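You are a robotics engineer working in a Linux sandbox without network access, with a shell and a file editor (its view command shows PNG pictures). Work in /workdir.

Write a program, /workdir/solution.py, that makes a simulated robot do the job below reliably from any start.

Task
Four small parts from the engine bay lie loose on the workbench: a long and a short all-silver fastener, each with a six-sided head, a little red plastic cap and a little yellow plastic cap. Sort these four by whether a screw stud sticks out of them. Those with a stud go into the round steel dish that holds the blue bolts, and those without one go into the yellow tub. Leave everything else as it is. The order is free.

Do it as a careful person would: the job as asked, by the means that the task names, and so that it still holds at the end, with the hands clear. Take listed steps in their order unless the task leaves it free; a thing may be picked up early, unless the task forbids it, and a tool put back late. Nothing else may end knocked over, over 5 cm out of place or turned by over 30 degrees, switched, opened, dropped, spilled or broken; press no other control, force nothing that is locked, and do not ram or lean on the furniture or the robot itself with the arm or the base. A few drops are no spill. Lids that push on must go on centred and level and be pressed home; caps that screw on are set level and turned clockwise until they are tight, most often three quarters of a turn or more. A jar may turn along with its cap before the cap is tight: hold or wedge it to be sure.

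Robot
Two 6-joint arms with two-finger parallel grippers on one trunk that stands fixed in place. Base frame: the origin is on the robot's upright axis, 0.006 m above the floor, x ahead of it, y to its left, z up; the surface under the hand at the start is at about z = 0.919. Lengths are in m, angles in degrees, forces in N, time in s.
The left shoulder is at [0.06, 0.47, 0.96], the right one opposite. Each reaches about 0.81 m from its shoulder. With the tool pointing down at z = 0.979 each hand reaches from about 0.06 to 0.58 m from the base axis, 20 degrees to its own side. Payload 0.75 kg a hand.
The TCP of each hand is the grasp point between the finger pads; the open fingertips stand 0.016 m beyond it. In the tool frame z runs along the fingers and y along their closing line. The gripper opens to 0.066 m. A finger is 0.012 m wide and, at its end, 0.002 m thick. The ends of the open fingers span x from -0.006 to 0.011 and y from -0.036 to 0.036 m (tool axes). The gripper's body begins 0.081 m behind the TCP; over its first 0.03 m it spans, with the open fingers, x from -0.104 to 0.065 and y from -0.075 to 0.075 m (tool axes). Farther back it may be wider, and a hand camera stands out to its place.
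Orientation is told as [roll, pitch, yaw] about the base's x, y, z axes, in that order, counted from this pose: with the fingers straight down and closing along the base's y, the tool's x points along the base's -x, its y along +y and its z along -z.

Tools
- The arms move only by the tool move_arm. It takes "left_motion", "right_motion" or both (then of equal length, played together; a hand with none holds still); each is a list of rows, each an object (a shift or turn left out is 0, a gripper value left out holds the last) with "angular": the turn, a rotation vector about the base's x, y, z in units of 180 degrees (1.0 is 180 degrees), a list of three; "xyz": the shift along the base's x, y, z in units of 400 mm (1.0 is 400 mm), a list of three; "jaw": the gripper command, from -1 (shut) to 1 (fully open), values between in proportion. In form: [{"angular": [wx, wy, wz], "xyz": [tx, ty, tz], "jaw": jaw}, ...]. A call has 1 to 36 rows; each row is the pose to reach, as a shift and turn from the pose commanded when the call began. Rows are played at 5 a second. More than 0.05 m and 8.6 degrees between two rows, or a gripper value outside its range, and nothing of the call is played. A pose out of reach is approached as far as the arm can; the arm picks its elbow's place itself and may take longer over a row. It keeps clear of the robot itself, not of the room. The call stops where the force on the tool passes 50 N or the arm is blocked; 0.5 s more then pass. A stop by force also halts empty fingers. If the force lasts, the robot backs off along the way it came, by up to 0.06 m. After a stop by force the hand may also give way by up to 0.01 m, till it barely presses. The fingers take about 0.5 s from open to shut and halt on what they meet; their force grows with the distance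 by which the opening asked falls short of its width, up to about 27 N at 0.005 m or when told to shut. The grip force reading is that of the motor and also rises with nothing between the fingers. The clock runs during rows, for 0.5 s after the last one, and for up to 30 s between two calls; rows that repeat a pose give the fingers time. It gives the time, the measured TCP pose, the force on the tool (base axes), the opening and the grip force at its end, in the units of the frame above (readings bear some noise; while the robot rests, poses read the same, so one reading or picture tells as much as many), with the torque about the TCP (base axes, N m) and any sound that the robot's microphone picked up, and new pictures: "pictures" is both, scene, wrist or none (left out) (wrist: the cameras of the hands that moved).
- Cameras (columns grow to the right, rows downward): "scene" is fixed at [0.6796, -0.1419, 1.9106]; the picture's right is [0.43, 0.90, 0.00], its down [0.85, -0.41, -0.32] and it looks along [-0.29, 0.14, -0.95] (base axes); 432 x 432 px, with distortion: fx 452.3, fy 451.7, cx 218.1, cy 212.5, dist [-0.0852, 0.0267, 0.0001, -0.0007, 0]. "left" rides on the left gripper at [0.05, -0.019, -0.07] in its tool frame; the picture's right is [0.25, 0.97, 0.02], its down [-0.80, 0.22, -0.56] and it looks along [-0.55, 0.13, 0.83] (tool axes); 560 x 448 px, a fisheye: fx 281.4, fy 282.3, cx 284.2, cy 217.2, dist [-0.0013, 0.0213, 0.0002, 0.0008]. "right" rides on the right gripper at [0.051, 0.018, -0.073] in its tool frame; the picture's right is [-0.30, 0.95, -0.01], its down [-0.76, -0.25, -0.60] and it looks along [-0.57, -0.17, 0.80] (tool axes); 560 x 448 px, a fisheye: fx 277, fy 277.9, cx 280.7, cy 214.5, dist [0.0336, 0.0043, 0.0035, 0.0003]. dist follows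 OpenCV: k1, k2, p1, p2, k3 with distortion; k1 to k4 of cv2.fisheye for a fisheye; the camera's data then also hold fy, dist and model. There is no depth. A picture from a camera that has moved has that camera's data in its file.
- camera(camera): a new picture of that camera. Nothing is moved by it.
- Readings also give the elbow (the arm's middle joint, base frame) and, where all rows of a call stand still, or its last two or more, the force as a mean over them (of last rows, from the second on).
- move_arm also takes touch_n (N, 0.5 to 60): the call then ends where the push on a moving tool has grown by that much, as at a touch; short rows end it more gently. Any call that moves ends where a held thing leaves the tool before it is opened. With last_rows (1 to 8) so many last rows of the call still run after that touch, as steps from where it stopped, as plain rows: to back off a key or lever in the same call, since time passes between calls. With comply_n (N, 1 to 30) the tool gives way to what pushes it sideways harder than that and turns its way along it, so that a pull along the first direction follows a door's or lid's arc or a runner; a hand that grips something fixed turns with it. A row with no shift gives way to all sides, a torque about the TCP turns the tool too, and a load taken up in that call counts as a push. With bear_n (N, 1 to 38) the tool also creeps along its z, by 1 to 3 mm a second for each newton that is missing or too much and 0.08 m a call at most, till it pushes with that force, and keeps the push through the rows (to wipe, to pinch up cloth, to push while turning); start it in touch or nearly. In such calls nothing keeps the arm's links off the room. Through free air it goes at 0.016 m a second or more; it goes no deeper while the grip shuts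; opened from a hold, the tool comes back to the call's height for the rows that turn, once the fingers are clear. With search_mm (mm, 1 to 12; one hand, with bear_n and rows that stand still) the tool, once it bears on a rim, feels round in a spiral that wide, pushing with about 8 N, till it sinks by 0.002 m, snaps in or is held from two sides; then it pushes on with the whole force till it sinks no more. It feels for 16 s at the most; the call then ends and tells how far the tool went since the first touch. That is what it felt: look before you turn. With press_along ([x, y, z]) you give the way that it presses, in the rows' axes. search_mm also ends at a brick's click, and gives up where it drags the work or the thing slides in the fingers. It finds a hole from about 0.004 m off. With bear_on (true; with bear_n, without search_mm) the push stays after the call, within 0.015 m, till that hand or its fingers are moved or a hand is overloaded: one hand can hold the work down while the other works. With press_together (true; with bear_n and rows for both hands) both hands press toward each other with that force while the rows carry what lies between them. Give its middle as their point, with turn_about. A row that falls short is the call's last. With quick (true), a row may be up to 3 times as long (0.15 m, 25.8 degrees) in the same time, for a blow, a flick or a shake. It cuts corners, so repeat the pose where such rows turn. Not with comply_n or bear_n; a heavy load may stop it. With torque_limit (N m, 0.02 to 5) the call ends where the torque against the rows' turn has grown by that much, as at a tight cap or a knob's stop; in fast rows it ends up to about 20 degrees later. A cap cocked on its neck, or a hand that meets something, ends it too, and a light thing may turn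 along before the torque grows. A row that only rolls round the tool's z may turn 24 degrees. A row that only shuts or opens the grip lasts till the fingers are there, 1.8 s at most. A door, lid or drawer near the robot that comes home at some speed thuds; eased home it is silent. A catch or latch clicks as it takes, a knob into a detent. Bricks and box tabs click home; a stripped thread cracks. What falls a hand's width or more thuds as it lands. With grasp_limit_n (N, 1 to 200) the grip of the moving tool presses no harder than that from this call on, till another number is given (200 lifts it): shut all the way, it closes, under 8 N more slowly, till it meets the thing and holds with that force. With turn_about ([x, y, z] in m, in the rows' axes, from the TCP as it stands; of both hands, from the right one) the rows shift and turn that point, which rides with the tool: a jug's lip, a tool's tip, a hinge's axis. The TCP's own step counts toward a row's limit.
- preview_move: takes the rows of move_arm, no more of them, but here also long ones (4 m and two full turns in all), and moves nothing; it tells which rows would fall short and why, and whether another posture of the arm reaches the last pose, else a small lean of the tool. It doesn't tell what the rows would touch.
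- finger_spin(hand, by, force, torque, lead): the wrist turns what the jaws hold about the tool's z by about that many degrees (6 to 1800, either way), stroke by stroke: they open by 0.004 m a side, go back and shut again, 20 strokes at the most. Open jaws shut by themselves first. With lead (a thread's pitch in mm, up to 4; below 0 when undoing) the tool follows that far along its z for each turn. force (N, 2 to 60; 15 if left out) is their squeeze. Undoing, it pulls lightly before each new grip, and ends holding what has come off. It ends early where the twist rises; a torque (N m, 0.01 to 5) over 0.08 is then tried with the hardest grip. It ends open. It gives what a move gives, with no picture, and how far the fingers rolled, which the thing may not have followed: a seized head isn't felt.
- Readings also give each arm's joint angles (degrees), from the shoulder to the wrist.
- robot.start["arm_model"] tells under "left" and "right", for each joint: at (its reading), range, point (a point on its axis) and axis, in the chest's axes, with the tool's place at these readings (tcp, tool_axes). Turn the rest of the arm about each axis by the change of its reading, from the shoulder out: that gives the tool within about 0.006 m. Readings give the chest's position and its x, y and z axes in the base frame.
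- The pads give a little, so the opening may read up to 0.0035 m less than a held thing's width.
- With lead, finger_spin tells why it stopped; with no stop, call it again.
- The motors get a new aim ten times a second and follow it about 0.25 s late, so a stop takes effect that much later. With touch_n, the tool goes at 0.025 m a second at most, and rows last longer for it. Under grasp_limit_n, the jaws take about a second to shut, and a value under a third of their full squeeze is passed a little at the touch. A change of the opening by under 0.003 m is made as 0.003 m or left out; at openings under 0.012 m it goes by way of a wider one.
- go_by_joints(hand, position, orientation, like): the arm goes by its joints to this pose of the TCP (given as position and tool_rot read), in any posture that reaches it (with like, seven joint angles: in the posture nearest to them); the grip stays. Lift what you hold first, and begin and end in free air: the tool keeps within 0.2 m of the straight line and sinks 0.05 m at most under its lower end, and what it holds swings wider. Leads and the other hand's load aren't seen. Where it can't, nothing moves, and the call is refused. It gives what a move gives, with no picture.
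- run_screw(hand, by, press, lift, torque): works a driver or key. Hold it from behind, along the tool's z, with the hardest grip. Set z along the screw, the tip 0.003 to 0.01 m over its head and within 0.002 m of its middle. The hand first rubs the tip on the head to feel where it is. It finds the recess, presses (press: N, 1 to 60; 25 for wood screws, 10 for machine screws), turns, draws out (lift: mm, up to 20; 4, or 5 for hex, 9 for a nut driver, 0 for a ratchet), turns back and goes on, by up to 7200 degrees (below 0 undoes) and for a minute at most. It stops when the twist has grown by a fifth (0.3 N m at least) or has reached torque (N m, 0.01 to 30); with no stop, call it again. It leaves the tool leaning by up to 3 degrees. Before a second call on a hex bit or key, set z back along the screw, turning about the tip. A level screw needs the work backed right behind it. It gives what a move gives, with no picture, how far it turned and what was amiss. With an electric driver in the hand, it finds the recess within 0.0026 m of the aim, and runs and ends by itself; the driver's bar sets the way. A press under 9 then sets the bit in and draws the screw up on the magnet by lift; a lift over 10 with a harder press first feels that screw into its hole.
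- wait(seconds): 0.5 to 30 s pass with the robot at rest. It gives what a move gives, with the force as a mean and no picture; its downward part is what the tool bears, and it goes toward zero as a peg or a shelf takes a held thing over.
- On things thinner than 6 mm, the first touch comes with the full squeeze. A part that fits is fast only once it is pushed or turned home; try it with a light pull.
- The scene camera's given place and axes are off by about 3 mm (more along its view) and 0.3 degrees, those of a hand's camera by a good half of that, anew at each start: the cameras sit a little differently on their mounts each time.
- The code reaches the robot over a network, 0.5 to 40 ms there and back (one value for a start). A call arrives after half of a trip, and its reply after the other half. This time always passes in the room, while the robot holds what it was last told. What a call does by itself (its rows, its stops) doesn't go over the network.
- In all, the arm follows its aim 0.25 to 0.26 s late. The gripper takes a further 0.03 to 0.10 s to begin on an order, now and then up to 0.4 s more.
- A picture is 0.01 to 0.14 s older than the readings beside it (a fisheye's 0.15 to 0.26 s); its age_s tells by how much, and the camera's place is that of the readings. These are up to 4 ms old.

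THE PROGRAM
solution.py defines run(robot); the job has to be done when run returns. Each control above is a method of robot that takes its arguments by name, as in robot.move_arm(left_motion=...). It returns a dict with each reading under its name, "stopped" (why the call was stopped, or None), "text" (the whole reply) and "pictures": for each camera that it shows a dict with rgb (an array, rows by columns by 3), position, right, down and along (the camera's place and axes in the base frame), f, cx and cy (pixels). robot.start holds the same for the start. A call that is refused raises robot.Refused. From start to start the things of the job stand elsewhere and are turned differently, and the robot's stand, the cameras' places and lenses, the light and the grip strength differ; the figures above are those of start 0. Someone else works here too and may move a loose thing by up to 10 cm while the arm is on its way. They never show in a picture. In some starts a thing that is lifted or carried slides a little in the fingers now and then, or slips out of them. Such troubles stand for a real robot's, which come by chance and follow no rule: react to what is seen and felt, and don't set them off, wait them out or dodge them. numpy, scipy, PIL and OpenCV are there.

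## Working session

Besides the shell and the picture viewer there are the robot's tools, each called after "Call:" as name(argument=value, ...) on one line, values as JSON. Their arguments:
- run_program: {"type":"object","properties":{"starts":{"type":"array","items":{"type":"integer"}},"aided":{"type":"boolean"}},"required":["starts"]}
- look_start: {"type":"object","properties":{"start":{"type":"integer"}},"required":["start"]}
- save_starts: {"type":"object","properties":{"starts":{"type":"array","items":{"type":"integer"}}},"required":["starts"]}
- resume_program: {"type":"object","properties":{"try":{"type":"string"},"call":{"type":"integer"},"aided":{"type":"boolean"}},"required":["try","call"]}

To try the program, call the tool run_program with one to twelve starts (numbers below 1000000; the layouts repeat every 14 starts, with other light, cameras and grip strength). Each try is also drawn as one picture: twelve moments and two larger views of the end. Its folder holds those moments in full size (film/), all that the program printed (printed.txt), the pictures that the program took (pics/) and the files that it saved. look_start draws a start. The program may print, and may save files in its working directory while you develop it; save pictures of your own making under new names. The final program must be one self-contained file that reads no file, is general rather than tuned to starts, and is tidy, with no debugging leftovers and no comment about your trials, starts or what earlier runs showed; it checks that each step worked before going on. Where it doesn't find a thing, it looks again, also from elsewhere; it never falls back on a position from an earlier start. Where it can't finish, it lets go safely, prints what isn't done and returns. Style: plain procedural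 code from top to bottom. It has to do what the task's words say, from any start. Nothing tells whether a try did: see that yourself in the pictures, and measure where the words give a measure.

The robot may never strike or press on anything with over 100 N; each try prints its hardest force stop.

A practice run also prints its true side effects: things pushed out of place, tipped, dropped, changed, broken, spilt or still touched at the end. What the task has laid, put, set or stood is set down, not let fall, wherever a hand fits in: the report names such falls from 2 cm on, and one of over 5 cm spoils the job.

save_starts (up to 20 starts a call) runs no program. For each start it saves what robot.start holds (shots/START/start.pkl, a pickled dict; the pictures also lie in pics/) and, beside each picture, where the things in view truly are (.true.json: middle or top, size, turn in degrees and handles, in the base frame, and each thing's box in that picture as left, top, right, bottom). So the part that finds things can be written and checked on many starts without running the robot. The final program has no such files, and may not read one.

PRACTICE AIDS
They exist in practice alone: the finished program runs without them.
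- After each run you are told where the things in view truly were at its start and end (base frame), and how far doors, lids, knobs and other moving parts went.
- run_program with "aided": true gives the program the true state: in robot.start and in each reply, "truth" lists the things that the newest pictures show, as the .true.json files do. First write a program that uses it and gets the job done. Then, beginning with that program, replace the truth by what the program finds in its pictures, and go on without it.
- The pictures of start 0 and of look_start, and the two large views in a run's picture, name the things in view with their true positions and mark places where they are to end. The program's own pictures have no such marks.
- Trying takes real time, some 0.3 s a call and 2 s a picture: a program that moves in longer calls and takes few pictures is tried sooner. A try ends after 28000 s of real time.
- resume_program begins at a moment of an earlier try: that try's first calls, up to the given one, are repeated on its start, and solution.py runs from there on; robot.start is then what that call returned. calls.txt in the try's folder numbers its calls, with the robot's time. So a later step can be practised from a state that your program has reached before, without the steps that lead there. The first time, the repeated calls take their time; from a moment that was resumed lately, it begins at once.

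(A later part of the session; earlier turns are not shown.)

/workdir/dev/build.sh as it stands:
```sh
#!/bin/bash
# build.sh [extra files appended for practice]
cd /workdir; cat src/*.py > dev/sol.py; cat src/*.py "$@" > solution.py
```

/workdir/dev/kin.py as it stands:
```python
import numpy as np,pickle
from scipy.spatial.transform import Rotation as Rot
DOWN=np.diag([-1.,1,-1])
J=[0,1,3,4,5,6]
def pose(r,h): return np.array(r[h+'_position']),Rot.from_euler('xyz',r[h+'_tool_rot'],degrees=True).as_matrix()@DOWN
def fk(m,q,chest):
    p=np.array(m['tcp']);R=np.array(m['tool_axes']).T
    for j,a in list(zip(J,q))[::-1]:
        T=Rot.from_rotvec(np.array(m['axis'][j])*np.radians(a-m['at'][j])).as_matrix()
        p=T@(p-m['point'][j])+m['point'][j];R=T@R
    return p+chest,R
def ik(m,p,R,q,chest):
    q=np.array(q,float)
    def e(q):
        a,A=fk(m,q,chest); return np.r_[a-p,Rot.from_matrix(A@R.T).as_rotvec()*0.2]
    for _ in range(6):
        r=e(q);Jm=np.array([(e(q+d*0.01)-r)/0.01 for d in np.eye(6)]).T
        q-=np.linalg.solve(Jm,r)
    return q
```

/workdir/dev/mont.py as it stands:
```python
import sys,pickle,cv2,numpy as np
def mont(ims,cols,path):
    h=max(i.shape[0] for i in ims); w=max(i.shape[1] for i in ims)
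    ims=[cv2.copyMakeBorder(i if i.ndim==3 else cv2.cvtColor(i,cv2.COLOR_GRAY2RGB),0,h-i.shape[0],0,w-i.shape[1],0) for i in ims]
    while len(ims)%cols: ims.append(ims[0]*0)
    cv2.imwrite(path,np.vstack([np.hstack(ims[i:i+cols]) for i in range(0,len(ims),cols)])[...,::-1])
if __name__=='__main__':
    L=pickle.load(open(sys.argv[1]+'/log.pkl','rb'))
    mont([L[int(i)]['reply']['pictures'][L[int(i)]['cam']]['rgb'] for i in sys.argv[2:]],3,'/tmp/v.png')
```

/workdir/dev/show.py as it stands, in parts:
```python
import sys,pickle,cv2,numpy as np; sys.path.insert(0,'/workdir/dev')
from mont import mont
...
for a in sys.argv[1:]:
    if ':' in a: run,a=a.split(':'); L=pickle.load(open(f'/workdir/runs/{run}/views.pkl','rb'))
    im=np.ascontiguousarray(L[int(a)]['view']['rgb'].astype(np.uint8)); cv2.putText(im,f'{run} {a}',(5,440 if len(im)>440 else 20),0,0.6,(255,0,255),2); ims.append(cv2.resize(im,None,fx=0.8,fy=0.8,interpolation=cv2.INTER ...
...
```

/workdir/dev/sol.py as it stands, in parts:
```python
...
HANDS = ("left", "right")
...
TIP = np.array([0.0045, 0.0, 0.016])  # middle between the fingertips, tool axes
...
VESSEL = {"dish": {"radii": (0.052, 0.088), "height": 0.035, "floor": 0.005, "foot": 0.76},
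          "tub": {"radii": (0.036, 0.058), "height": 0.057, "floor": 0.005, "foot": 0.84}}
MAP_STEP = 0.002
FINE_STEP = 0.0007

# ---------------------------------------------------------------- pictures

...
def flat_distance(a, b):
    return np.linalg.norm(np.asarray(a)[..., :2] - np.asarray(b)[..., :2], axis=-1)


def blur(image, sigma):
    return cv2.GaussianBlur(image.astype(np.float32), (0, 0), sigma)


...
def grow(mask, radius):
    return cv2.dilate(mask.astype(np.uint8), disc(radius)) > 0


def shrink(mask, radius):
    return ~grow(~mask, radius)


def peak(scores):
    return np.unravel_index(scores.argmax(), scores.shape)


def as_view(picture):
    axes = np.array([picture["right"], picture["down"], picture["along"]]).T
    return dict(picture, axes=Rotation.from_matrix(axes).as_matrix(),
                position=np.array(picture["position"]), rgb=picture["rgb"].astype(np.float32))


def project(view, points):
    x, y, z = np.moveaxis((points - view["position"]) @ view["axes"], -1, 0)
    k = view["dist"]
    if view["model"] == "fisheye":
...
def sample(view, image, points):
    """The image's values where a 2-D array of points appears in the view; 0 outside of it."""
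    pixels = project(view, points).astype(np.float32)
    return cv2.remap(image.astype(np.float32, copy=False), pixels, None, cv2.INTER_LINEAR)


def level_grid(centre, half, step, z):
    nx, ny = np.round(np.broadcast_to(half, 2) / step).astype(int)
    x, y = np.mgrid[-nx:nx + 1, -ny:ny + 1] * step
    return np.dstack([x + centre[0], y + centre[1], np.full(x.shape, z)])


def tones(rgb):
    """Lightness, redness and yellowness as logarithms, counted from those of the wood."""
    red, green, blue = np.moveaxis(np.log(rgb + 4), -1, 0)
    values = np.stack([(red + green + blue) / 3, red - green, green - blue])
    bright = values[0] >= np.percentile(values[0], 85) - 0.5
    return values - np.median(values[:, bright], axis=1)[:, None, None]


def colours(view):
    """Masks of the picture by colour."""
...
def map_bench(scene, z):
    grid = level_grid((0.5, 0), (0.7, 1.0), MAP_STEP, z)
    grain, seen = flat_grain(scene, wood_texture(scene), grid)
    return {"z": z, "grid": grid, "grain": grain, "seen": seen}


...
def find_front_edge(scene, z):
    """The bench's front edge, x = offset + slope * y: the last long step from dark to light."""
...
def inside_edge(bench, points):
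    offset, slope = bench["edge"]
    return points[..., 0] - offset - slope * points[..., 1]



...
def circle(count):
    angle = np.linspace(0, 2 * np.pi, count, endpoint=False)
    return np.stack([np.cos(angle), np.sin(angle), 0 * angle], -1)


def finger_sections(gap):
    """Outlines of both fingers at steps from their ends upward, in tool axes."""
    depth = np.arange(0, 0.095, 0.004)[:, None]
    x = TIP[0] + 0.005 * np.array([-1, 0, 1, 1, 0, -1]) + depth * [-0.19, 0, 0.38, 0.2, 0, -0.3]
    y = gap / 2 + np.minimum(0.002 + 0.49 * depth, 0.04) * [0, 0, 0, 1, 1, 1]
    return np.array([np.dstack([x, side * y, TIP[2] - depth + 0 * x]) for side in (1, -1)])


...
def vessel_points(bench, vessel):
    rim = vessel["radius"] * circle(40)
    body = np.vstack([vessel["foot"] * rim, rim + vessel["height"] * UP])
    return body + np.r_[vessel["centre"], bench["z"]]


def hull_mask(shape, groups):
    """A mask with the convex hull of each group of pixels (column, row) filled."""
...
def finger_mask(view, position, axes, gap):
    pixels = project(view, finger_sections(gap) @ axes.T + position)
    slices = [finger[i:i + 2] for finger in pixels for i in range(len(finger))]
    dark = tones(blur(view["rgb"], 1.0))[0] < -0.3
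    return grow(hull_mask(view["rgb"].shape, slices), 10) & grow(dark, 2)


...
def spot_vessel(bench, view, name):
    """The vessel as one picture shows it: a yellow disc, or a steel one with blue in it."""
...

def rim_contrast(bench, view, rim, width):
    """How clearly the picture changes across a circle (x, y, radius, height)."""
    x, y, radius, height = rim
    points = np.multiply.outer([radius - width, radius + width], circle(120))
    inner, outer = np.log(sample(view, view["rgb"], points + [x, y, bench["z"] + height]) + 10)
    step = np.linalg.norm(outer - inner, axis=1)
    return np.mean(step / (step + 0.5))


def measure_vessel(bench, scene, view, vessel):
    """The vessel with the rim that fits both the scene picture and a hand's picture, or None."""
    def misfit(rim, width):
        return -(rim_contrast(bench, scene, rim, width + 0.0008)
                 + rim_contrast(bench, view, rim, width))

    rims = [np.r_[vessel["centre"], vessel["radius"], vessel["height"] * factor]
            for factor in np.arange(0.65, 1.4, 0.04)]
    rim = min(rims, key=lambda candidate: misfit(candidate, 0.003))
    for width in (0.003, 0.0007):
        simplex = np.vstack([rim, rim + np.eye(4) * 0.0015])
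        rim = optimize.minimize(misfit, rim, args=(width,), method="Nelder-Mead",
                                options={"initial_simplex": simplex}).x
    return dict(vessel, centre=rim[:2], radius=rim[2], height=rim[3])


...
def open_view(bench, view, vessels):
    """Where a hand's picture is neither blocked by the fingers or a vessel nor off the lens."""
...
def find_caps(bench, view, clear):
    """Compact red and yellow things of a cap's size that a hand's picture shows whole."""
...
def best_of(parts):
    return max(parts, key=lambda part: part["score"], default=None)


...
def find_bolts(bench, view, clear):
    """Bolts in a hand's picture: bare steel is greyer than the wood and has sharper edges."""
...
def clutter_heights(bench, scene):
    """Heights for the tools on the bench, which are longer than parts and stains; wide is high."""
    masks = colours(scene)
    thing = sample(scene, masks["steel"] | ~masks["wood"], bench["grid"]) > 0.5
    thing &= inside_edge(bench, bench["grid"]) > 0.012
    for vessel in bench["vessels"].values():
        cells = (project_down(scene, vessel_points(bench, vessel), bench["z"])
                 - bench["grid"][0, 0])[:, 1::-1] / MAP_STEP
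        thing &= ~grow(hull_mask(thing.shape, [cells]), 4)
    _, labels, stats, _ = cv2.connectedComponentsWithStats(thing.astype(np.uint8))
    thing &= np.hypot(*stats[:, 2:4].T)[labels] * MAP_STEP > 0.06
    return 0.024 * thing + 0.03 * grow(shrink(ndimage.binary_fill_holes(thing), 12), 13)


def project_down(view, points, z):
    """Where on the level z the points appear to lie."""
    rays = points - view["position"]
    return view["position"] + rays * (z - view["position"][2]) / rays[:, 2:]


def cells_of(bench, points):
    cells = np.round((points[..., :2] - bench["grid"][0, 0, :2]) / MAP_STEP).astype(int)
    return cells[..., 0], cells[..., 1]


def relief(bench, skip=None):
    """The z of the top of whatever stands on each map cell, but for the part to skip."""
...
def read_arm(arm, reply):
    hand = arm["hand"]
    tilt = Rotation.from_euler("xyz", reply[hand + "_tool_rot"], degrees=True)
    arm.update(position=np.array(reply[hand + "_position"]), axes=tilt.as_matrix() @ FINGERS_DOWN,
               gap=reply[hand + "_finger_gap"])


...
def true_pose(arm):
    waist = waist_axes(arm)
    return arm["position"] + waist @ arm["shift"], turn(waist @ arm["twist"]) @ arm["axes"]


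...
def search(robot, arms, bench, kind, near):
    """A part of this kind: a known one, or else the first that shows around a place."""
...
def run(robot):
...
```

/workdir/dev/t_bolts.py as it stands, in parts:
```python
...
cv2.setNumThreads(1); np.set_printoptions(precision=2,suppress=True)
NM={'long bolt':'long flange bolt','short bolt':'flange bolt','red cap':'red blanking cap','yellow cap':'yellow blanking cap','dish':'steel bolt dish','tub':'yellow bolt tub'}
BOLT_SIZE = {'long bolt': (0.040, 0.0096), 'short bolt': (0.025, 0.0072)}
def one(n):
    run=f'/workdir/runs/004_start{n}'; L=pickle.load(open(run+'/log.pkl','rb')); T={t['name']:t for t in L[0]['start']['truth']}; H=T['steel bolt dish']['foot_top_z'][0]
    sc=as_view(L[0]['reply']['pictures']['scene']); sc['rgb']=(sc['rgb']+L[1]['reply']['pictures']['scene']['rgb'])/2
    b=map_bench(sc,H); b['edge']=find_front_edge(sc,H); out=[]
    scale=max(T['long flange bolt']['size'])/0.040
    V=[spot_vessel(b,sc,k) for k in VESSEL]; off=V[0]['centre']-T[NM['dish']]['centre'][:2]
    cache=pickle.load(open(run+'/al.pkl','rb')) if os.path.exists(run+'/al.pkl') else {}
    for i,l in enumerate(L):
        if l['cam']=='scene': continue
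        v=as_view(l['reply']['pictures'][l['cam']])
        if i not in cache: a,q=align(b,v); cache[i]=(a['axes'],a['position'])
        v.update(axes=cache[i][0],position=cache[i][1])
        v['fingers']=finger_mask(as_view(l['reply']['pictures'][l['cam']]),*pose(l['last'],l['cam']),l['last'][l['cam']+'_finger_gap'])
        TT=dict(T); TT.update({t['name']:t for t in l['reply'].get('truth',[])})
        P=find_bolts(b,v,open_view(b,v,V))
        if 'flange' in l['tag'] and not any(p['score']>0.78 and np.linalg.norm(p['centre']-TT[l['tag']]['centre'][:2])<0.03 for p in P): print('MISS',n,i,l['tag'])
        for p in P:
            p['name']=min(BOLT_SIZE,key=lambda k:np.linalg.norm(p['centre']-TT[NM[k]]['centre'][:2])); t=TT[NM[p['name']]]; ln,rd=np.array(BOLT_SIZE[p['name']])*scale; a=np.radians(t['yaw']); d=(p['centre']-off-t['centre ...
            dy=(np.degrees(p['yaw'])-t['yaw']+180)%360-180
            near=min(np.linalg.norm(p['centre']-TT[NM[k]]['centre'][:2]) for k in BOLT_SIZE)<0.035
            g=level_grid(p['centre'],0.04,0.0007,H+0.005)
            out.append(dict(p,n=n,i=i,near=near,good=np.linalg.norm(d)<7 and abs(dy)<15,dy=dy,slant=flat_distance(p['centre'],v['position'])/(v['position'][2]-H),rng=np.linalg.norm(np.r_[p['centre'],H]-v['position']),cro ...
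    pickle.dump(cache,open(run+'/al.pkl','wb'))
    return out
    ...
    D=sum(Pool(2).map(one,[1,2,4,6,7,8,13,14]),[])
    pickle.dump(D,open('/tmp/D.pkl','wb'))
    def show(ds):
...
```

View /tmp/v.png

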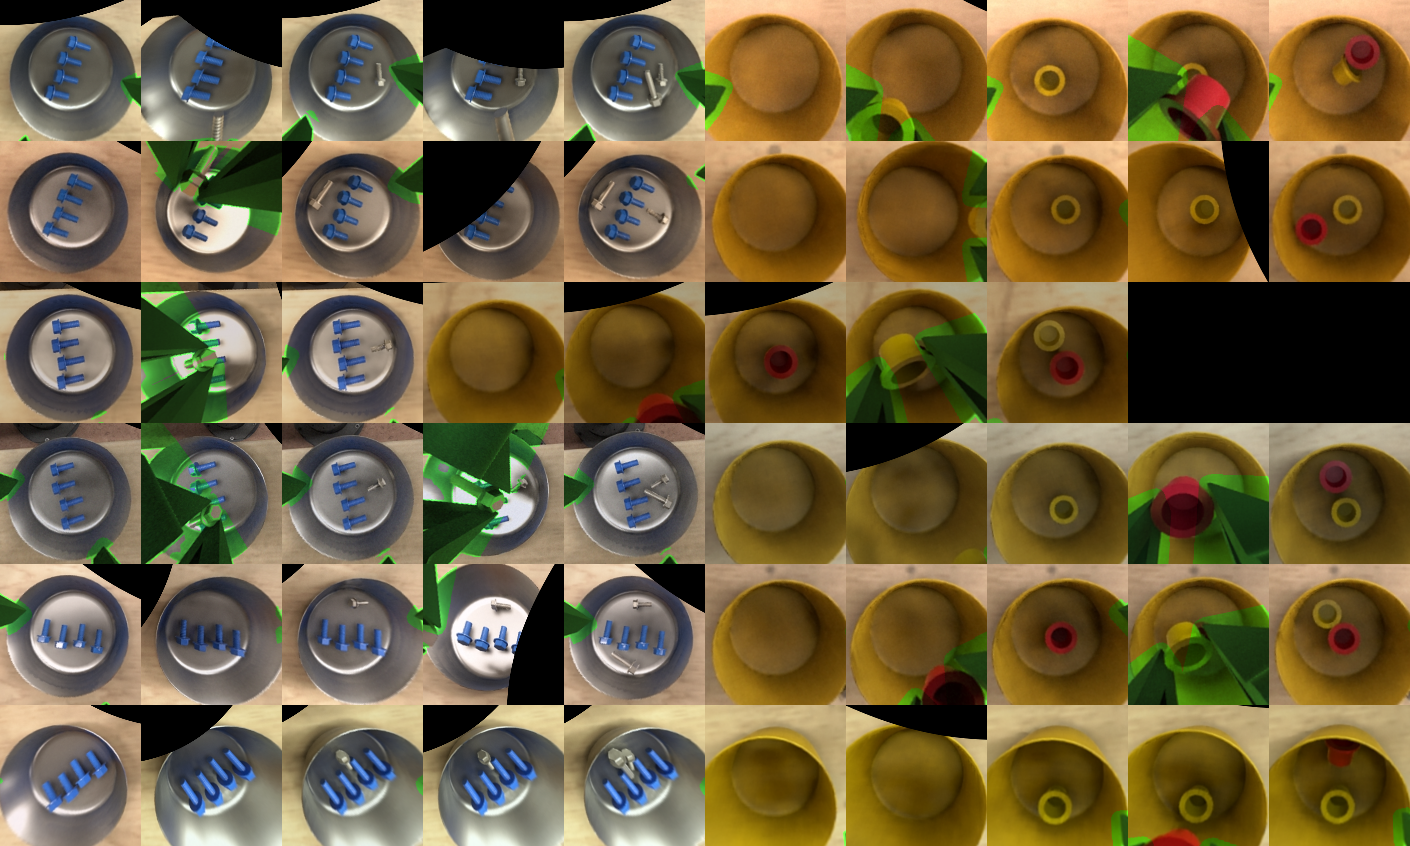

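```bash
cd /workdir && cat > dev/t_parts.py <<'E'
import sys,pickle,glob,os; sys.path.insert(0,'/workdir/dev')
from sol import *
from mont import mont
from kin import pose
from multiprocessing import Pool
cv2.setNumThreads(1)
KIND={'long flange bolt':'bolt','flange bolt':'bolt','red blanking cap':'cap','yellow blanking cap':'cap'}
def load(run):
    if os.path.exists(run+'/views.pkl'):
        L=pickle.load(open(run+'/views.pkl','rb')); sc=L[0]['view']; z=L[0]['z']
        W=[(i,dict(l['view'],rgb=l['view']['rgb'].astype(np.float32)),l['truth'],true_pose(l['arm'])) for i,l in enumerate(L) if 'arm' in l and l['arm']['gap']>0.06]; T=L[0]['truth']
    else:
        L=pickle.load(open(run+'/log.pkl','rb')); T={t['name']:t for t in L[0]['start']['truth']}; z=T['steel bolt dish']['foot_top_z'][0]
        sc=as_view(L[0]['reply']['pictures']['scene']); sc['rgb']=(sc['rgb']+L[1]['reply']['pictures']['scene']['rgb'])/2
        c=pickle.load(open(run+'/al.pkl','rb')); W=[]; TT=dict(T)
        for i in c:
            l=L[i]; v=as_view(l['reply']['pictures'][l['cam']]); P=pose(l['last'],l['cam']); v['fingers']=finger_mask(v,*P,l['last'][l['cam']+'_finger_gap']); v.update(axes=c[i][0],position=c[i][1])
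            TT=dict(TT); TT.update({t['name']:t for t in l['reply'].get('truth',[])})
            if l['last'][l['cam']+'_finger_gap']>0.06: W.append((i,v,TT,P))
    b=map_bench(sc,z); b.update(edge=find_front_edge(sc,z),scene=sc,parts=[]); b['vessels']={k:spot_vessel(b,sc,k) for k in VESSEL}; b['clutter']=clutter_heights(b,sc)
    return b,W,T
def one(run):
    b,W,T=load(run); out=[]; H=T['steel bolt dish']['foot_top_z'][0]
    VN={'dish':'steel bolt dish','tub':'yellow bolt tub'}
    offs={k:b['vessels'][k]['centre']-T[VN[k]]['centre'][:2] for k in VN}; off=offs['dish']
    for i,v,TT,P in W:
        for k in VN: b['vessels'][k]['centre']=TT[VN[k]]['centre'][:2]+offs[k]
        if TT[VN['tub']].get('tilt',0)>10: continue
        clear=open_view(b,v,b['vessels'].values()); F=find_caps(b,v,clear)+find_bolts(b,v,clear)
        def rec(p,**k): out.append(dict(p,tag=run.split('/')[-1].replace('_start','/').lstrip('0')+f'/{i}',crop=sample(v,v['rgb'],level_grid(p['centre'],0.04,0.0007,b['z']+0.005)).astype(np.uint8),**k))
        for n,kind in KIND.items():
            t=TT[n]; c=t['centre'][:2]+off; a=np.radians(t['yaw'])
            if kind=='bolt': c=c-0.23*t['size'][0]*np.array([np.cos(a),np.sin(a)])
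            if t['centre'][2]>H+0.02 or any(flat_distance(c,x['centre'])<x['radius'] for x in b['vessels'].values()): continue
            near=[p for p in F if p['kind']==kind and flat_distance(p['centre'],c)<0.03]; F=[p for p in F if not any(p is q for q in near)]
            r=(np.r_[c,b['z']]-P[0])@P[1]; aim=abs(r[1])<0.03 and -0.03<r[0]<0.05
            p=best_of(near)
            if p is None:
                if aim: rec(dict(kind=kind,centre=c,score=0),cls='miss',aim=aim)
                continue
            dy=(np.degrees(p['yaw'])-t['yaw']+180)%360-180 if kind=='bolt' else 0
            rec(p,cls='good' if flat_distance(p['centre'],c)<0.007 and abs(dy)<15 else 'bad',aim=aim,dy=dy,ds=1000*(p.get('length',2*p.get('radius',0))-t['size'][0]))
        for p in F: rec(p,cls='false',aim=False)
    return out
if __name__=='__main__':
    kind=sys.argv[1]; runs=sum([sorted(glob.glob(f'/workdir/runs/{a}*')) for a in sys.argv[2:]],[])
    if runs: D=sum(Pool(2).map(one,runs,1),[]); pickle.dump(D,open('/tmp/D.pkl','wb'))
    D=[d for d in pickle.load(open('/tmp/D.pkl','rb')) if d['kind']==kind]
    def show(ds):
        r=[]
        for d in ds:
            im=d['crop'].copy(); cv2.putText(im,f"{d['tag']} {d['score']:.2f}{'*' if d['aim'] else ''}",(1,10),0,0.38,(255,0,255),1); cv2.putText(im,' '.join(f"{x:.2f}" for x in d.get('f',[])),(1,110),0,0.33,(0,0,255),1); r.append(im)
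        return r+[np.zeros((115,115,3),np.uint8)]*(-len(r)%11)
    S=lambda c,s=-1:sorted([d for d in D if d['cls']==c],key=lambda d:s*d['score'])
    print({c:len(S(c)) for c in('good','bad','miss','false')}); g=[d for d in S('good') if d['aim']]
    print('aimed',len(g),'yaw sd %.1f size %.1f+-%.1f'%(np.std([d['dy'] for d in g]),np.mean([d['ds'] for d in g]),np.std([d['ds'] for d in g])),'min score',np.round(sorted(d['score'] for d in g)[:6],2))
    mont(show(S('false')[:22])+show(S('good',1)[:11])+show(S('bad')[:11])+show(S('miss')[:11]),11,'/tmp/v.png')
E
time OMP_NUM_THREADS=1 python3 dev/t_parts.py bolt 004 005 006
```

```text
{'good': 140, 'bad': 5, 'miss': 0, 'false': 118}
aimed 65 yaw sd 1.9 size 0.8+-1.6 min score [0.76 0.76 0.81 0.82 0.82 0.82]
real	0m58.451s
user	1m43.808s
sys	0m4.261s
```

View /tmp/v.png

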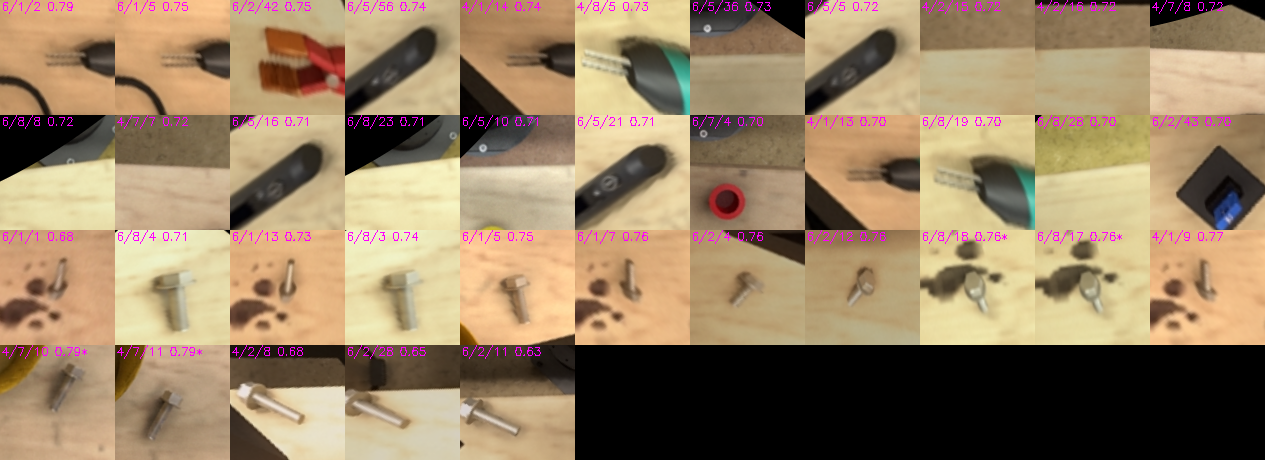

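```bash
cd /workdir && cat > /tmp/a.py <<'E'
import sys,glob; sys.path.insert(0,'/workdir/dev')
from t_parts import *
ims=[]
for run in sorted(glob.glob('/workdir/runs/00[456]*'))[:16]:
    if run.endswith(('006_start1','004_start4','006_start2','004_start14')): continue
    b,W,T=load(run); sc=b['scene']; im=sample(sc,sc['rgb'],b['grid']).astype(np.uint8)
    for th,col in((0.01,(0,255,0)),(0.026,(255,0,255))):
        m=b['clutter']>th; im[m&~shrink(m,1)]=col
    im[abs(inside_edge(b,b['grid']))<0.001]=(255,0,0)
    i0=int((b['edge'][0]+0.2)/MAP_STEP)-25
    ims.append(im[i0:i0+260,270:730])
mont(ims,3,'/tmp/v.png')
E
python3 /tmp/a.py
```

```text
(no output)
```

View /tmp/v.png

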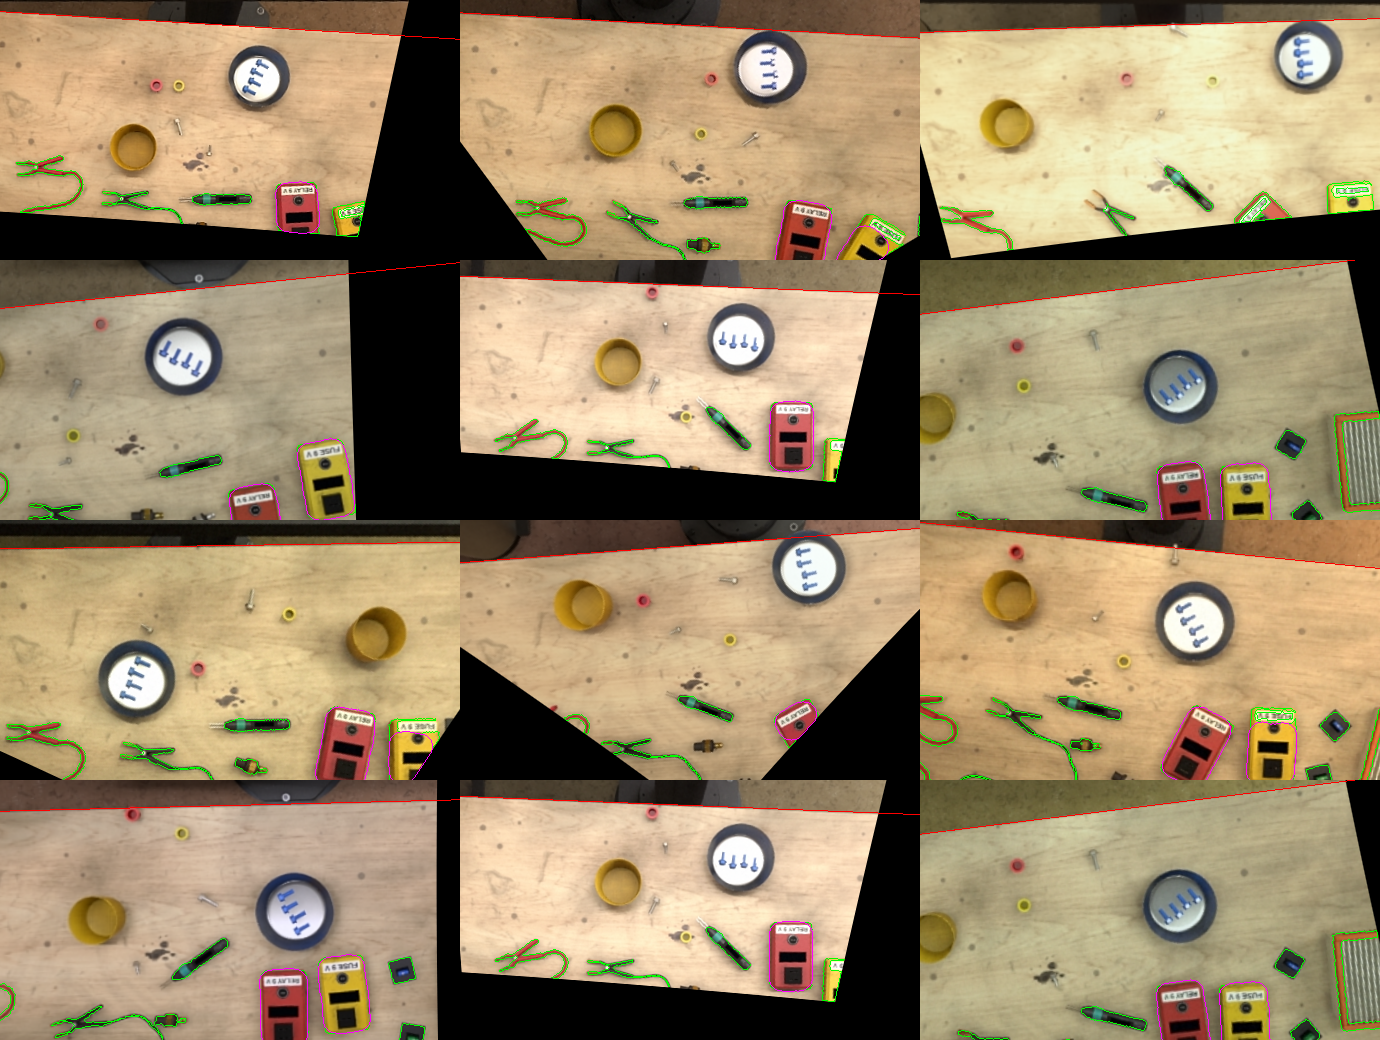

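```bash
cd /workdir && cat > /tmp/a.py <<'E'
import sys,glob,pickle; sys.path.insert(0,'/workdir/dev')
from sol import *
from kin import pose
from mont import mont
np.set_printoptions(precision=1,suppress=True,linewidth=200)
def tip_edges(gap):
    d=np.linspace(0.002,0.02,10)[:,None]; s=np.linspace(-0.003,0.003,10)[:,None]
    e=np.vstack([TIP+[-0.005,0,0]+d*[-0.19,0,-1],TIP+[0.005,0,0]+d*[0.38,0,-1],TIP+s*[1,0,0]])
    n=np.repeat([[-1,0,0.19],[1,0,0.38],[0,0,1]],10,0)
    return np.array([e+[0,side*gap/2,0] for side in(1,-1)]),n
def fit(v,p,R,gap,dark):
    e,n=tip_edges(gap)
    def mis(x,w): return -(sample(v,dark,(e-w*n+x)@R.T+p)-sample(v,dark,(e+w*n+x)@R.T+p)).mean()
    x=np.zeros(3)
    for w in(0.004,0.0015):
        r=optimize.minimize(mis,x,args=(w,),method='Nelder-Mead',options=dict(initial_simplex=np.vstack([x,x+np.eye(3)*0.002]),xatol=5e-5)); x=r.x
    return x,-r.fun
ims=[];A=[]
for run in sorted(glob.glob('/workdir/runs/00[456]*')):
    if '004' in run:
        L=pickle.load(open(run+'/log.pkl','rb')); W=[(l['cam'],as_view(l['reply']['pictures'][l['cam']]),*pose(l['last'],l['cam']),l['last'][l['cam']+'_finger_gap']) for l in L if l['cam']!='scene']
    else:
        L=pickle.load(open(run+'/views.pkl','rb')); W=[(l['arm']['hand'],dict(l['view'],rgb=l['view']['rgb'].astype(np.float32)),*true_pose(l['arm']),l['arm']['gap']) for l in L if 'arm' in l]
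    for h in HANDS:
        w=[x for x in W if x[0]==h and x[4]>0.065][:8]
        if len(w)<2: continue
        X=[]
        for _,v,p,R,g in w:
            dark=np.clip(-tones(blur(v['rgb'],0.8))[0]-0.1,0,1); x,s=fit(v,p,R,g,dark); X.append(np.r_[x*1000,s*10])
        X=np.array(X); m=np.median(X,0); A.append(m); print(run[-11:],h[0],m,'sd',X.std(0))
        e,n=tip_edges(g); px=project(v,(e+m[:3]/1000)@R.T+p); px0=project(v,e@R.T+p); mx=np.max([x[1]['rgb'] for x in w],0).astype(np.uint8)
        for f,f0 in zip(px,px0):
            c=f.mean(0).astype(int)-30; im=cv2.resize(mx[c[1]:c[1]+60,c[0]:c[0]+60],None,fx=3,fy=3)
            for q in f: cv2.circle(im,tuple(((q-c+0.5)*3).astype(int)),1,(0,255,0),-1)
            for q in f0: cv2.circle(im,tuple(((q-c+0.5)*3).astype(int)),0,(255,0,0),-1)
            ims.append(im)
print(np.mean(A,0),np.std(A,0)); mont(ims[:16],8,'/tmp/v.png')
E
python3 /tmp/a.py
```

```text
/004_start1 l [ 1.2 -2.5 -1.7  7.1] sd [0.3 0.3 0.5 1.8]
/004_start1 r [ 2.5  1.2 -3.1  8.3] sd [0.2 0.2 0.3 0.9]
004_start13 l [ 1.2 -1.4 -2.9  7.8] sd [0.4 0.1 0.3 1.6]
004_start13 r [ 1.  -0.7  0.4  6. ] sd [1.5 1.6 7.5 1.7]
004_start14 l [ 2.4 -0.  -3.9  8.9] sd [0.1 0.1 0.2 0.9]
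004_start14 r [-0.3  2.1 -0.5  6.7] sd [0.3 0.2 0.5 1.7]
/004_start2 l [-1.   0.1 -1.6  8. ] sd [0.3 0.3 0.6 1.5]
/004_start2 r [ 0.3 -0.1  1.   7.9] sd [0.3 0.2 0.5 1.5]
/004_start4 l [ 2.3 -0.6 -2.6  6.2] sd [0.3 0.2 0.3 0.9]
/004_start4 r [ 0.5 -0.1  1.   7. ] sd [0.4 0.3 0.5 1.2]
/004_start6 r [-1.6  0.7  2.4  8.7] sd [0.2 0.1 1.  1.7]
/004_start7 l [ 2.9 -0.7 -1.8  5.8] sd [1.3 1.  1.6 0.5]
/004_start7 r [1.2 1.1 0.2 7.1] sd [0.4 0.1 1.1 1. ]
/004_start8 l [ 1.2 -0.7 -3.   7.9] sd [0.2 0.  0.1 0.8]
/004_start8 r [1.6 0.9 1.2 7.7] sd [0.3 0.2 0.4 0.9]
/005_start0 l [ 1.2  1.2 -2.5  6.6] sd [0.4 0.2 0.4 0.8]
/005_start0 r [ 2.7 -1.  -0.2  7. ] sd [0.2 0.3 0.3 0.9]
/006_start1 r [ 2.3  1.4 -3.1  7.3] sd [0.8 0.5 1.5 1.1]
/006_start2 l [-1.1  0.1 -1.7  9. ] sd [1.2 0.5 1.5 2.1]
/006_start2 r [ 0.5 -0.2  1.1  9.1] sd [1.3 0.6 1.2 2.2]
/006_start3 l [-1.3  0.2  1.   7.1] sd [0.1 0.2 1.4 1.1]
/006_start3 r [0.4 0.  0.3 8.4] sd [1.1 0.4 2.  0.9]
/006_start4 l [ 2.  -0.4 -2.8  7.4] sd [0.2 0.2 0.5 1.2]
/006_start4 r [ 0.7 -0.2  1.2  6.2] sd [1.5 0.5 1.1 1.6]
/006_start5 l [-0.5 -1.4 -2.1  6.5] sd [0.3 0.2 1.7 1.2]
/006_start5 r [0.  1.9 0.3 8.6] sd [1.4 0.4 0.6 1.5]
/006_start7 l [ 2.7 -0.9 -2.5  7.1] sd [2.5 2.  4.2 0.8]
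/006_start7 r [1.4 1.1 0.  7.5] sd [0.8 0.9 1.6 0.8]
/006_start8 r [1.7 0.8 1.1 7.7] sd [0.1 0.2 0.4 0.3]
[ 1.   0.1 -0.9  7.5] [1.3 1.  1.7 0.9]
```

View /tmp/v.png

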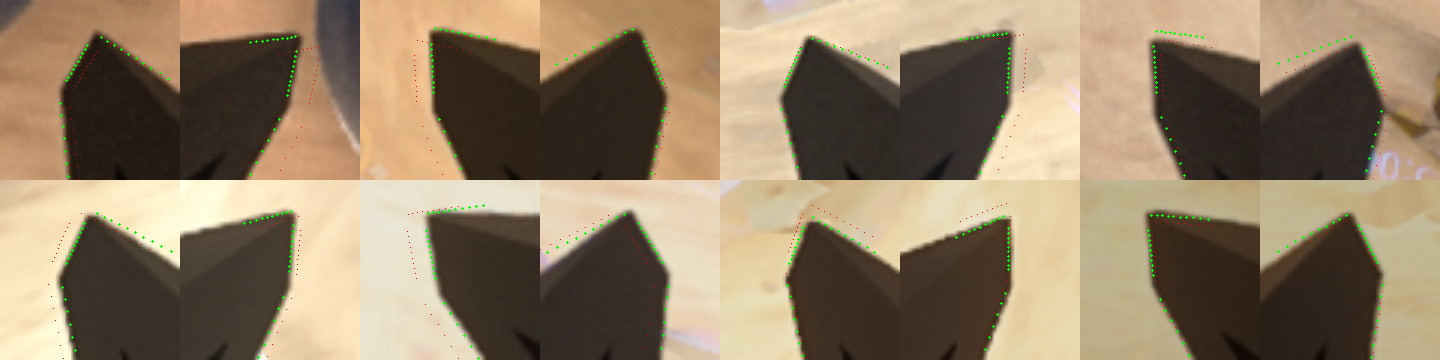

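```bash
cd /workdir && python3 - <<'E'
s=open('/tmp/a.py').read()
s=s.replace("TIP+[0.005,0,0]+d*[0.38,0,-1]","TIP+[0.005,0,0]+d/3*[0.38,0,-1]").replace("(0.004,0.0015)","(0.004,0.0015,0.0006)")
s=s.replace("dark=np.clip(-tones(blur(v['rgb'],0.8))[0]-0.1,0,1)","dark=-blur(np.minimum(np.exp(tones(v['rgb'])[0]),0.8),0.8)")
s=s.replace("print(run[-11:],h[0],m,'sd',X.std(0))","B.append(X[X[:,3].argmax()]-m); C.append(X[X[:2,3].argmax()]-m)").replace("A=[]","A=[];B=[];C=[]")
s+="\nprint('best-median',np.std(B,0),abs(np.array(B)).max(0),'first two',np.std(C,0),abs(np.array(C)).max(0))"
open('/tmp/a.py','w').write(s)
E
python3 /tmp/a.py
```

```text
[ 1.   0.1 -1.3  2.6] [1.3 1.  1.8 0.3]
best-median [0.2 0.2 0.2 0.3] [0.5 0.4 0.4 0.9] first two [0.2 0.2 0.2 0.3] [0.5 0.5 0.7 0.9]
```

```bash
cd /workdir && cat > dev/ed.py <<'E'
def sub(p,a,b):
    p='/workdir/src/'+p; s=open(p).read(); assert s.count(a)==1,(p,a,s.count(a)); open(p,'w').write(s.replace(a,b))
def put(p,name,text):
    """replace function name (or append)"""
    import re
    p='/workdir/src/'+p; s=open(p).read(); m=re.search(rf'^def {name}\(.*?(?=^\S|\Z)',s,re.S|re.M)
    text=text.strip('\n')
    if m: s=s[:m.start()]+(text+'\n\n\n' if text else '')+s[m.end():]
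    else: s=s.rstrip('\n')+'\n\n\n'+text
    open(p,'w').write(s.rstrip('\n')+'\n\n')
E
python3 - <<'E'
import sys; sys.path.insert(0,'/workdir/dev')
from ed import *
put('d_shapes.py','finger_mask','''
def free_sight(view, arm):
    """Where a hand's picture lies within the lens and is not hidden by the fingers or their load."""
    def pixels(points):
        return project(view, points @ arm["axes"].T + arm["position"])

    rows, columns = np.indices(view["rgb"].shape[:2])
    free = np.hypot(columns - view["cx"], rows - view["cy"]) < 1.02 * view["f"]
    slices = [finger[i:i + 2] for finger in pixels(finger_sections(arm["gap"]))
              for i in range(len(finger))]
    dark = tones(blur(view["rgb"], 1.0))[0] < -0.3
    free &= ~(grow(hull_mask(free.shape, slices), 12) & grow(dark, 2))
    if arm["grasp"]:
        free &= ~grow(hull_mask(free.shape, [pixels(arm["grasp"]["load"])]), 16)
    return free


def finger_offset(view, arm):
    """How clearly the fingertips show, and where (tool axes) from the place they should have."""
    step = np.linspace(0.1, 1, 10)[:, None]
    edges = TIP + np.vstack([[-0.005, 0, 0] + step * [-0.0038, 0, -0.02],
                             [0.005, 0, 0] + step * [0.0025, 0, -0.0067],
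                             [-0.0033, 0, 0] + step * [0.006, 0, 0]])
    edges = np.array([edges + [0, side * (arm["gap"] / 2 + 0.0005), 0] for side in (1, -1)])
    outward = np.repeat([[-1, 0, 0.19], [1, 0, 0.38], [0, 0, 1]], len(step), axis=0)
    light = blur(np.minimum(np.exp(tones(view["rgb"])[0]), 0.8), 0.8)

    def contrast(offset, width):
        outer, inner = (sample(view, light, (edges + offset + way) @ arm["axes"].T + arm["position"])
                        for way in (width * outward, -width * outward))
        return np.mean(outer - inner)

    offset = sharpest(contrast, np.zeros(3), (0.004, 0.0015, 0.0006))
    return contrast(offset, 0.0006) * (np.linalg.norm(offset) < 0.009), offset
''')
put('b_pictures.py','peak','''
def peak(scores):
    return np.unravel_index(scores.argmax(), scores.shape)


def sharpest(contrast, lengths, widths):
    """The lengths near the given ones with the most contrast, taken over ever smaller widths."""
    for width in widths:
        simplex = np.vstack([lengths, lengths + 0.002 * np.eye(len(lengths))])
        lengths = optimize.minimize(lambda x, w: -contrast(x, w), lengths, (width,), "Nelder-Mead",
                                    options={"initial_simplex": simplex}).x
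    return lengths
''')
sub('b_pictures.py','''rgb=picture["rgb"].astype(np.float32))''','''rgb=picture["rgb"].astype(np.float32),
                free=np.ones(picture["rgb"].shape[:2], bool))''')
put('e_things.py','rim_contrast','''
def rim_contrast(view, centres, radius, width):
    """How clearly the picture changes across level circles; hidden pieces count as middling."""
    inner, outer = (np.reshape(centres, (-1, 1, 3)) + size * circle(90)
                    for size in (radius - width, radius + width))
    ratio = (sample(view, view["rgb"], outer) + 10) / (sample(view, view["rgb"], inner) + 10)
    step = np.linalg.norm(np.log(ratio), axis=2)
    seen = sample(view, view["free"], outer) * sample(view, view["free"], inner) > 0.99
    return np.where(seen, step / (step + 0.5), 0.15).mean(1)
''')
put('e_things.py','measure_vessel','''
def measure_vessel(bench, views, vessel):
    """The place, radius and height of the rim that fits all the pictures."""
    def contrast(rim, width):
        centre = [rim[0], rim[1], bench["z"] + rim[3]]
        odd = rim[3] / VESSEL[vessel["name"]]["height"] - 1
        return sum(rim_contrast(view, centre, rim[2], width)[0] for view in views) - odd ** 2 / 4

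    rims = [np.r_[vessel["centre"], vessel["radius"], vessel["height"] * factor]
            for factor in np.arange(0.7, 1.35, 0.04)]
    rim = sharpest(contrast, max(rims, key=lambda rim: contrast(rim, 0.003)), (0.003, 0.001))
    return {"centre": rim[:2], "radius": rim[2], "height": rim[3]}


def track_vessel(bench, view, vessel):
    """Where the picture shows the vessel's rim, in a hand's length from its last place, or None."""
    centre = np.r_[vessel["centre"], bench["z"] + vessel["height"]]
    for half, step in ((0.12, 0.005), (0.005, 0.0005)):
        centres = level_grid(centre, half, step, centre[2]).reshape(-1, 3)
        contrast = rim_contrast(view, centres, vessel["radius"], 0.0015 + step / 2)
        centre = centres[contrast.argmax()]
    return centre[:2], contrast.max()


def vessel_content(bench, view, vessel):
    """Masks on a fine grid about the vessel's middle: seen, holding something, and blue.

    Floor and wall are smooth or edged one way only, while a part has edges in all directions.
    """
    grid = level_grid(vessel["centre"], 0.07, FINE_STEP, bench["z"] + 0.014)
    rgb = np.log(blur(sample(view, view["rgb"], grid), 1.0) + 15)
    down, across = np.gradient(rgb, axis=(0, 1))
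    edges = ((down + 1j * across) ** 2).sum(2)
    edges /= abs(edges) + 0.05 ** 2
    one_way = np.hypot(blur(edges.real, 5), blur(edges.imag, 5))
    corners = blur(abs(edges), 5) - one_way
    over_rim = project_down(view, grid, bench["z"] + vessel["height"])
    seen = shrink((sample(view, view["free"], grid) > 0.99)
                  & (flat_distance(over_rim, vessel["centre"]) < vessel["radius"]), 6)
    seen &= flat_distance(grid, vessel["centre"]) < (vessel["foot"] + 0.03) * vessel["radius"]
    blue = sample(view, colours(view)["blue"], grid) > 0.5
    return seen, corners, blue, abs(edges)
''')
put('e_things.py','open_view','''
def open_view(bench, view):
    """Where a hand's picture is free and shows no vessel."""
    outlines = [project(view, vessel_points(bench, vessel)) for vessel in bench["vessels"].values()
                if flat_distance(vessel["centre"], view["position"]) < 0.4]
    return view["free"] & ~grow(hull_mask(view["free"].shape, outlines), 3)
''')
put('f_plan.py','project_down','')
put('b_pictures.py','sample','''
def project_down(view, points, z):
    """Where on the level z the points appear to lie."""
    rays = points - view["position"]
    return view["position"] + rays * (z - view["position"][2]) / rays[..., 2:]


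def sample(view, image, points):
    """The image's values where a 2-D array of points appears in the view; 0 outside of it."""
    pixels = project(view, points).astype(np.float32)
    return cv2.remap(image.astype(np.float32, copy=False), pixels, None, cv2.INTER_LINEAR)
''')
E
dev/build.sh; cat > dev/t_ves.py <<'E'
import sys,pickle,glob,time; sys.path.insert(0,'/workdir/dev')
from sol import *
from mont import mont
from multiprocessing import Pool
cv2.setNumThreads(1); np.set_printoptions(precision=2,suppress=True,linewidth=200)
VN={'dish':'steel bolt dish','tub':'yellow bolt tub'}
def getview(l):
    v=dict(l['view'],rgb=l['view']['rgb'].astype(np.float32))
    if 'free' not in v: p,R=true_pose(l['arm']); v['free']=free_sight(v,dict(position=p,axes=R,gap=l['arm']['gap'],grasp=None))
    return v
def one(run):
    L=pickle.load(open(run+'/views.pkl','rb')); b={'z':L[0]['z']}; V=L[3]['vessels']; out=[]; ims=[]
    for i,l in enumerate(L[:30]):
        if 'arm' not in l: continue
        v=getview(l); p,R=true_pose(l['arm']); aim=p-R[:,2]*(p[2]-l['z'])/R[2,2]
        for k in VN:
            t=l['truth'][VN[k]]; true=V[k]['centre']+np.subtract(t['centre'],L[0]['truth'][VN[k]]['centre'])[:2]
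            if t['tilt']>2 or t['centre'][2]>b['z']+0.05 or flat_distance(true,v['position'])>0.4: continue
            c,s=track_vessel(b,v,V[k]); aimed=flat_distance(aim,true)<0.025 and l['arm']['gap']>0.06
            out.append((s,flat_distance(c,true)*1000,aimed,k=='tub',l['arm']['gap']<0.06 and flat_distance(p,true)<0.05))
            if aimed:
                seen,co,blue,e=vessel_content(b,v,dict(V[k],centre=c)); g=level_grid(c,0.07,FINE_STEP,b['z']+0.014)
                im=sample(v,v['rgb'],g).astype(np.uint8)
                for m,col in((seen,(255,255,255)),(seen&(co>0.12),(0,255,0)),(seen&(co>0.22),(255,0,255))): im[m&~shrink(m,1)]=col
                ims.append((k,im[15:-15,15:-15]))
    return out,ims
if __name__=='__main__':
    R=Pool(2).map(one,sorted(glob.glob('/workdir/runs/00[56]*')),1); A=np.array(sum([r[0] for r in R],[]))
    print('aimed dish',np.sort(A[(A[:,2]>0)&(A[:,3]==0),0])[:8],'tub',np.sort(A[(A[:,2]>0)&(A[:,3]>0),0])[:8],'err',A[A[:,2]>0,1].max())
    print('holding',np.sort(A[A[:,4]>0,0])[:10],np.sort(A[A[:,4]>0,1])[-5:])
    for k in(0,1): W=A[(A[:,1]>8)&(A[:,3]==k)]; print('wrong',k,W[np.argsort(-W[:,0])][:8,:2].T)
    I=sum([r[1] for r in R],[]); mont([i for k,i in I if k=='dish'][:24]+[i for k,i in I if k=='tub'][-17:],8,'/tmp/v.png')
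E
time OMP_NUM_THREADS=1 python3 dev/t_ves.py; python3 -c "
import pickle;L=pickle.load(open('/workdir/runs/006_start4/views.pkl','rb'));print([l['truth']['yellow bolt tub']['yaw'] for l in L[:6]])"
```

```text
aimed dish [0.47 0.48 0.49 0.5  0.5  0.52 0.52 0.52] tub [0.61 0.63 0.64 0.64 0.65 0.65 0.66 0.66] err 1.581138830084191
holding [0.33 0.35 0.36 0.37 0.38 0.38 0.39 0.4  0.41 0.42] [1.12 1.41 1.8  2.06 2.06]
wrong 0 [[  0.35   0.33   0.33   0.31   0.31   0.31   0.31   0.31]
 [ 11.93 171.12 156.62 113.08 127.82  94.14 127.9  145.19]]
wrong 1 [[  0.43   0.41   0.4    0.39   0.39   0.39   0.38   0.38]
 [151.16 133.33 129.09  14.53  14.58 122.19  48.41 126.42]]
[-23.0, -23.0, -23.0, -24.0, -24.0, -24.0]
real	0m10.668s
user	0m13.587s
sys	0m5.359s
```

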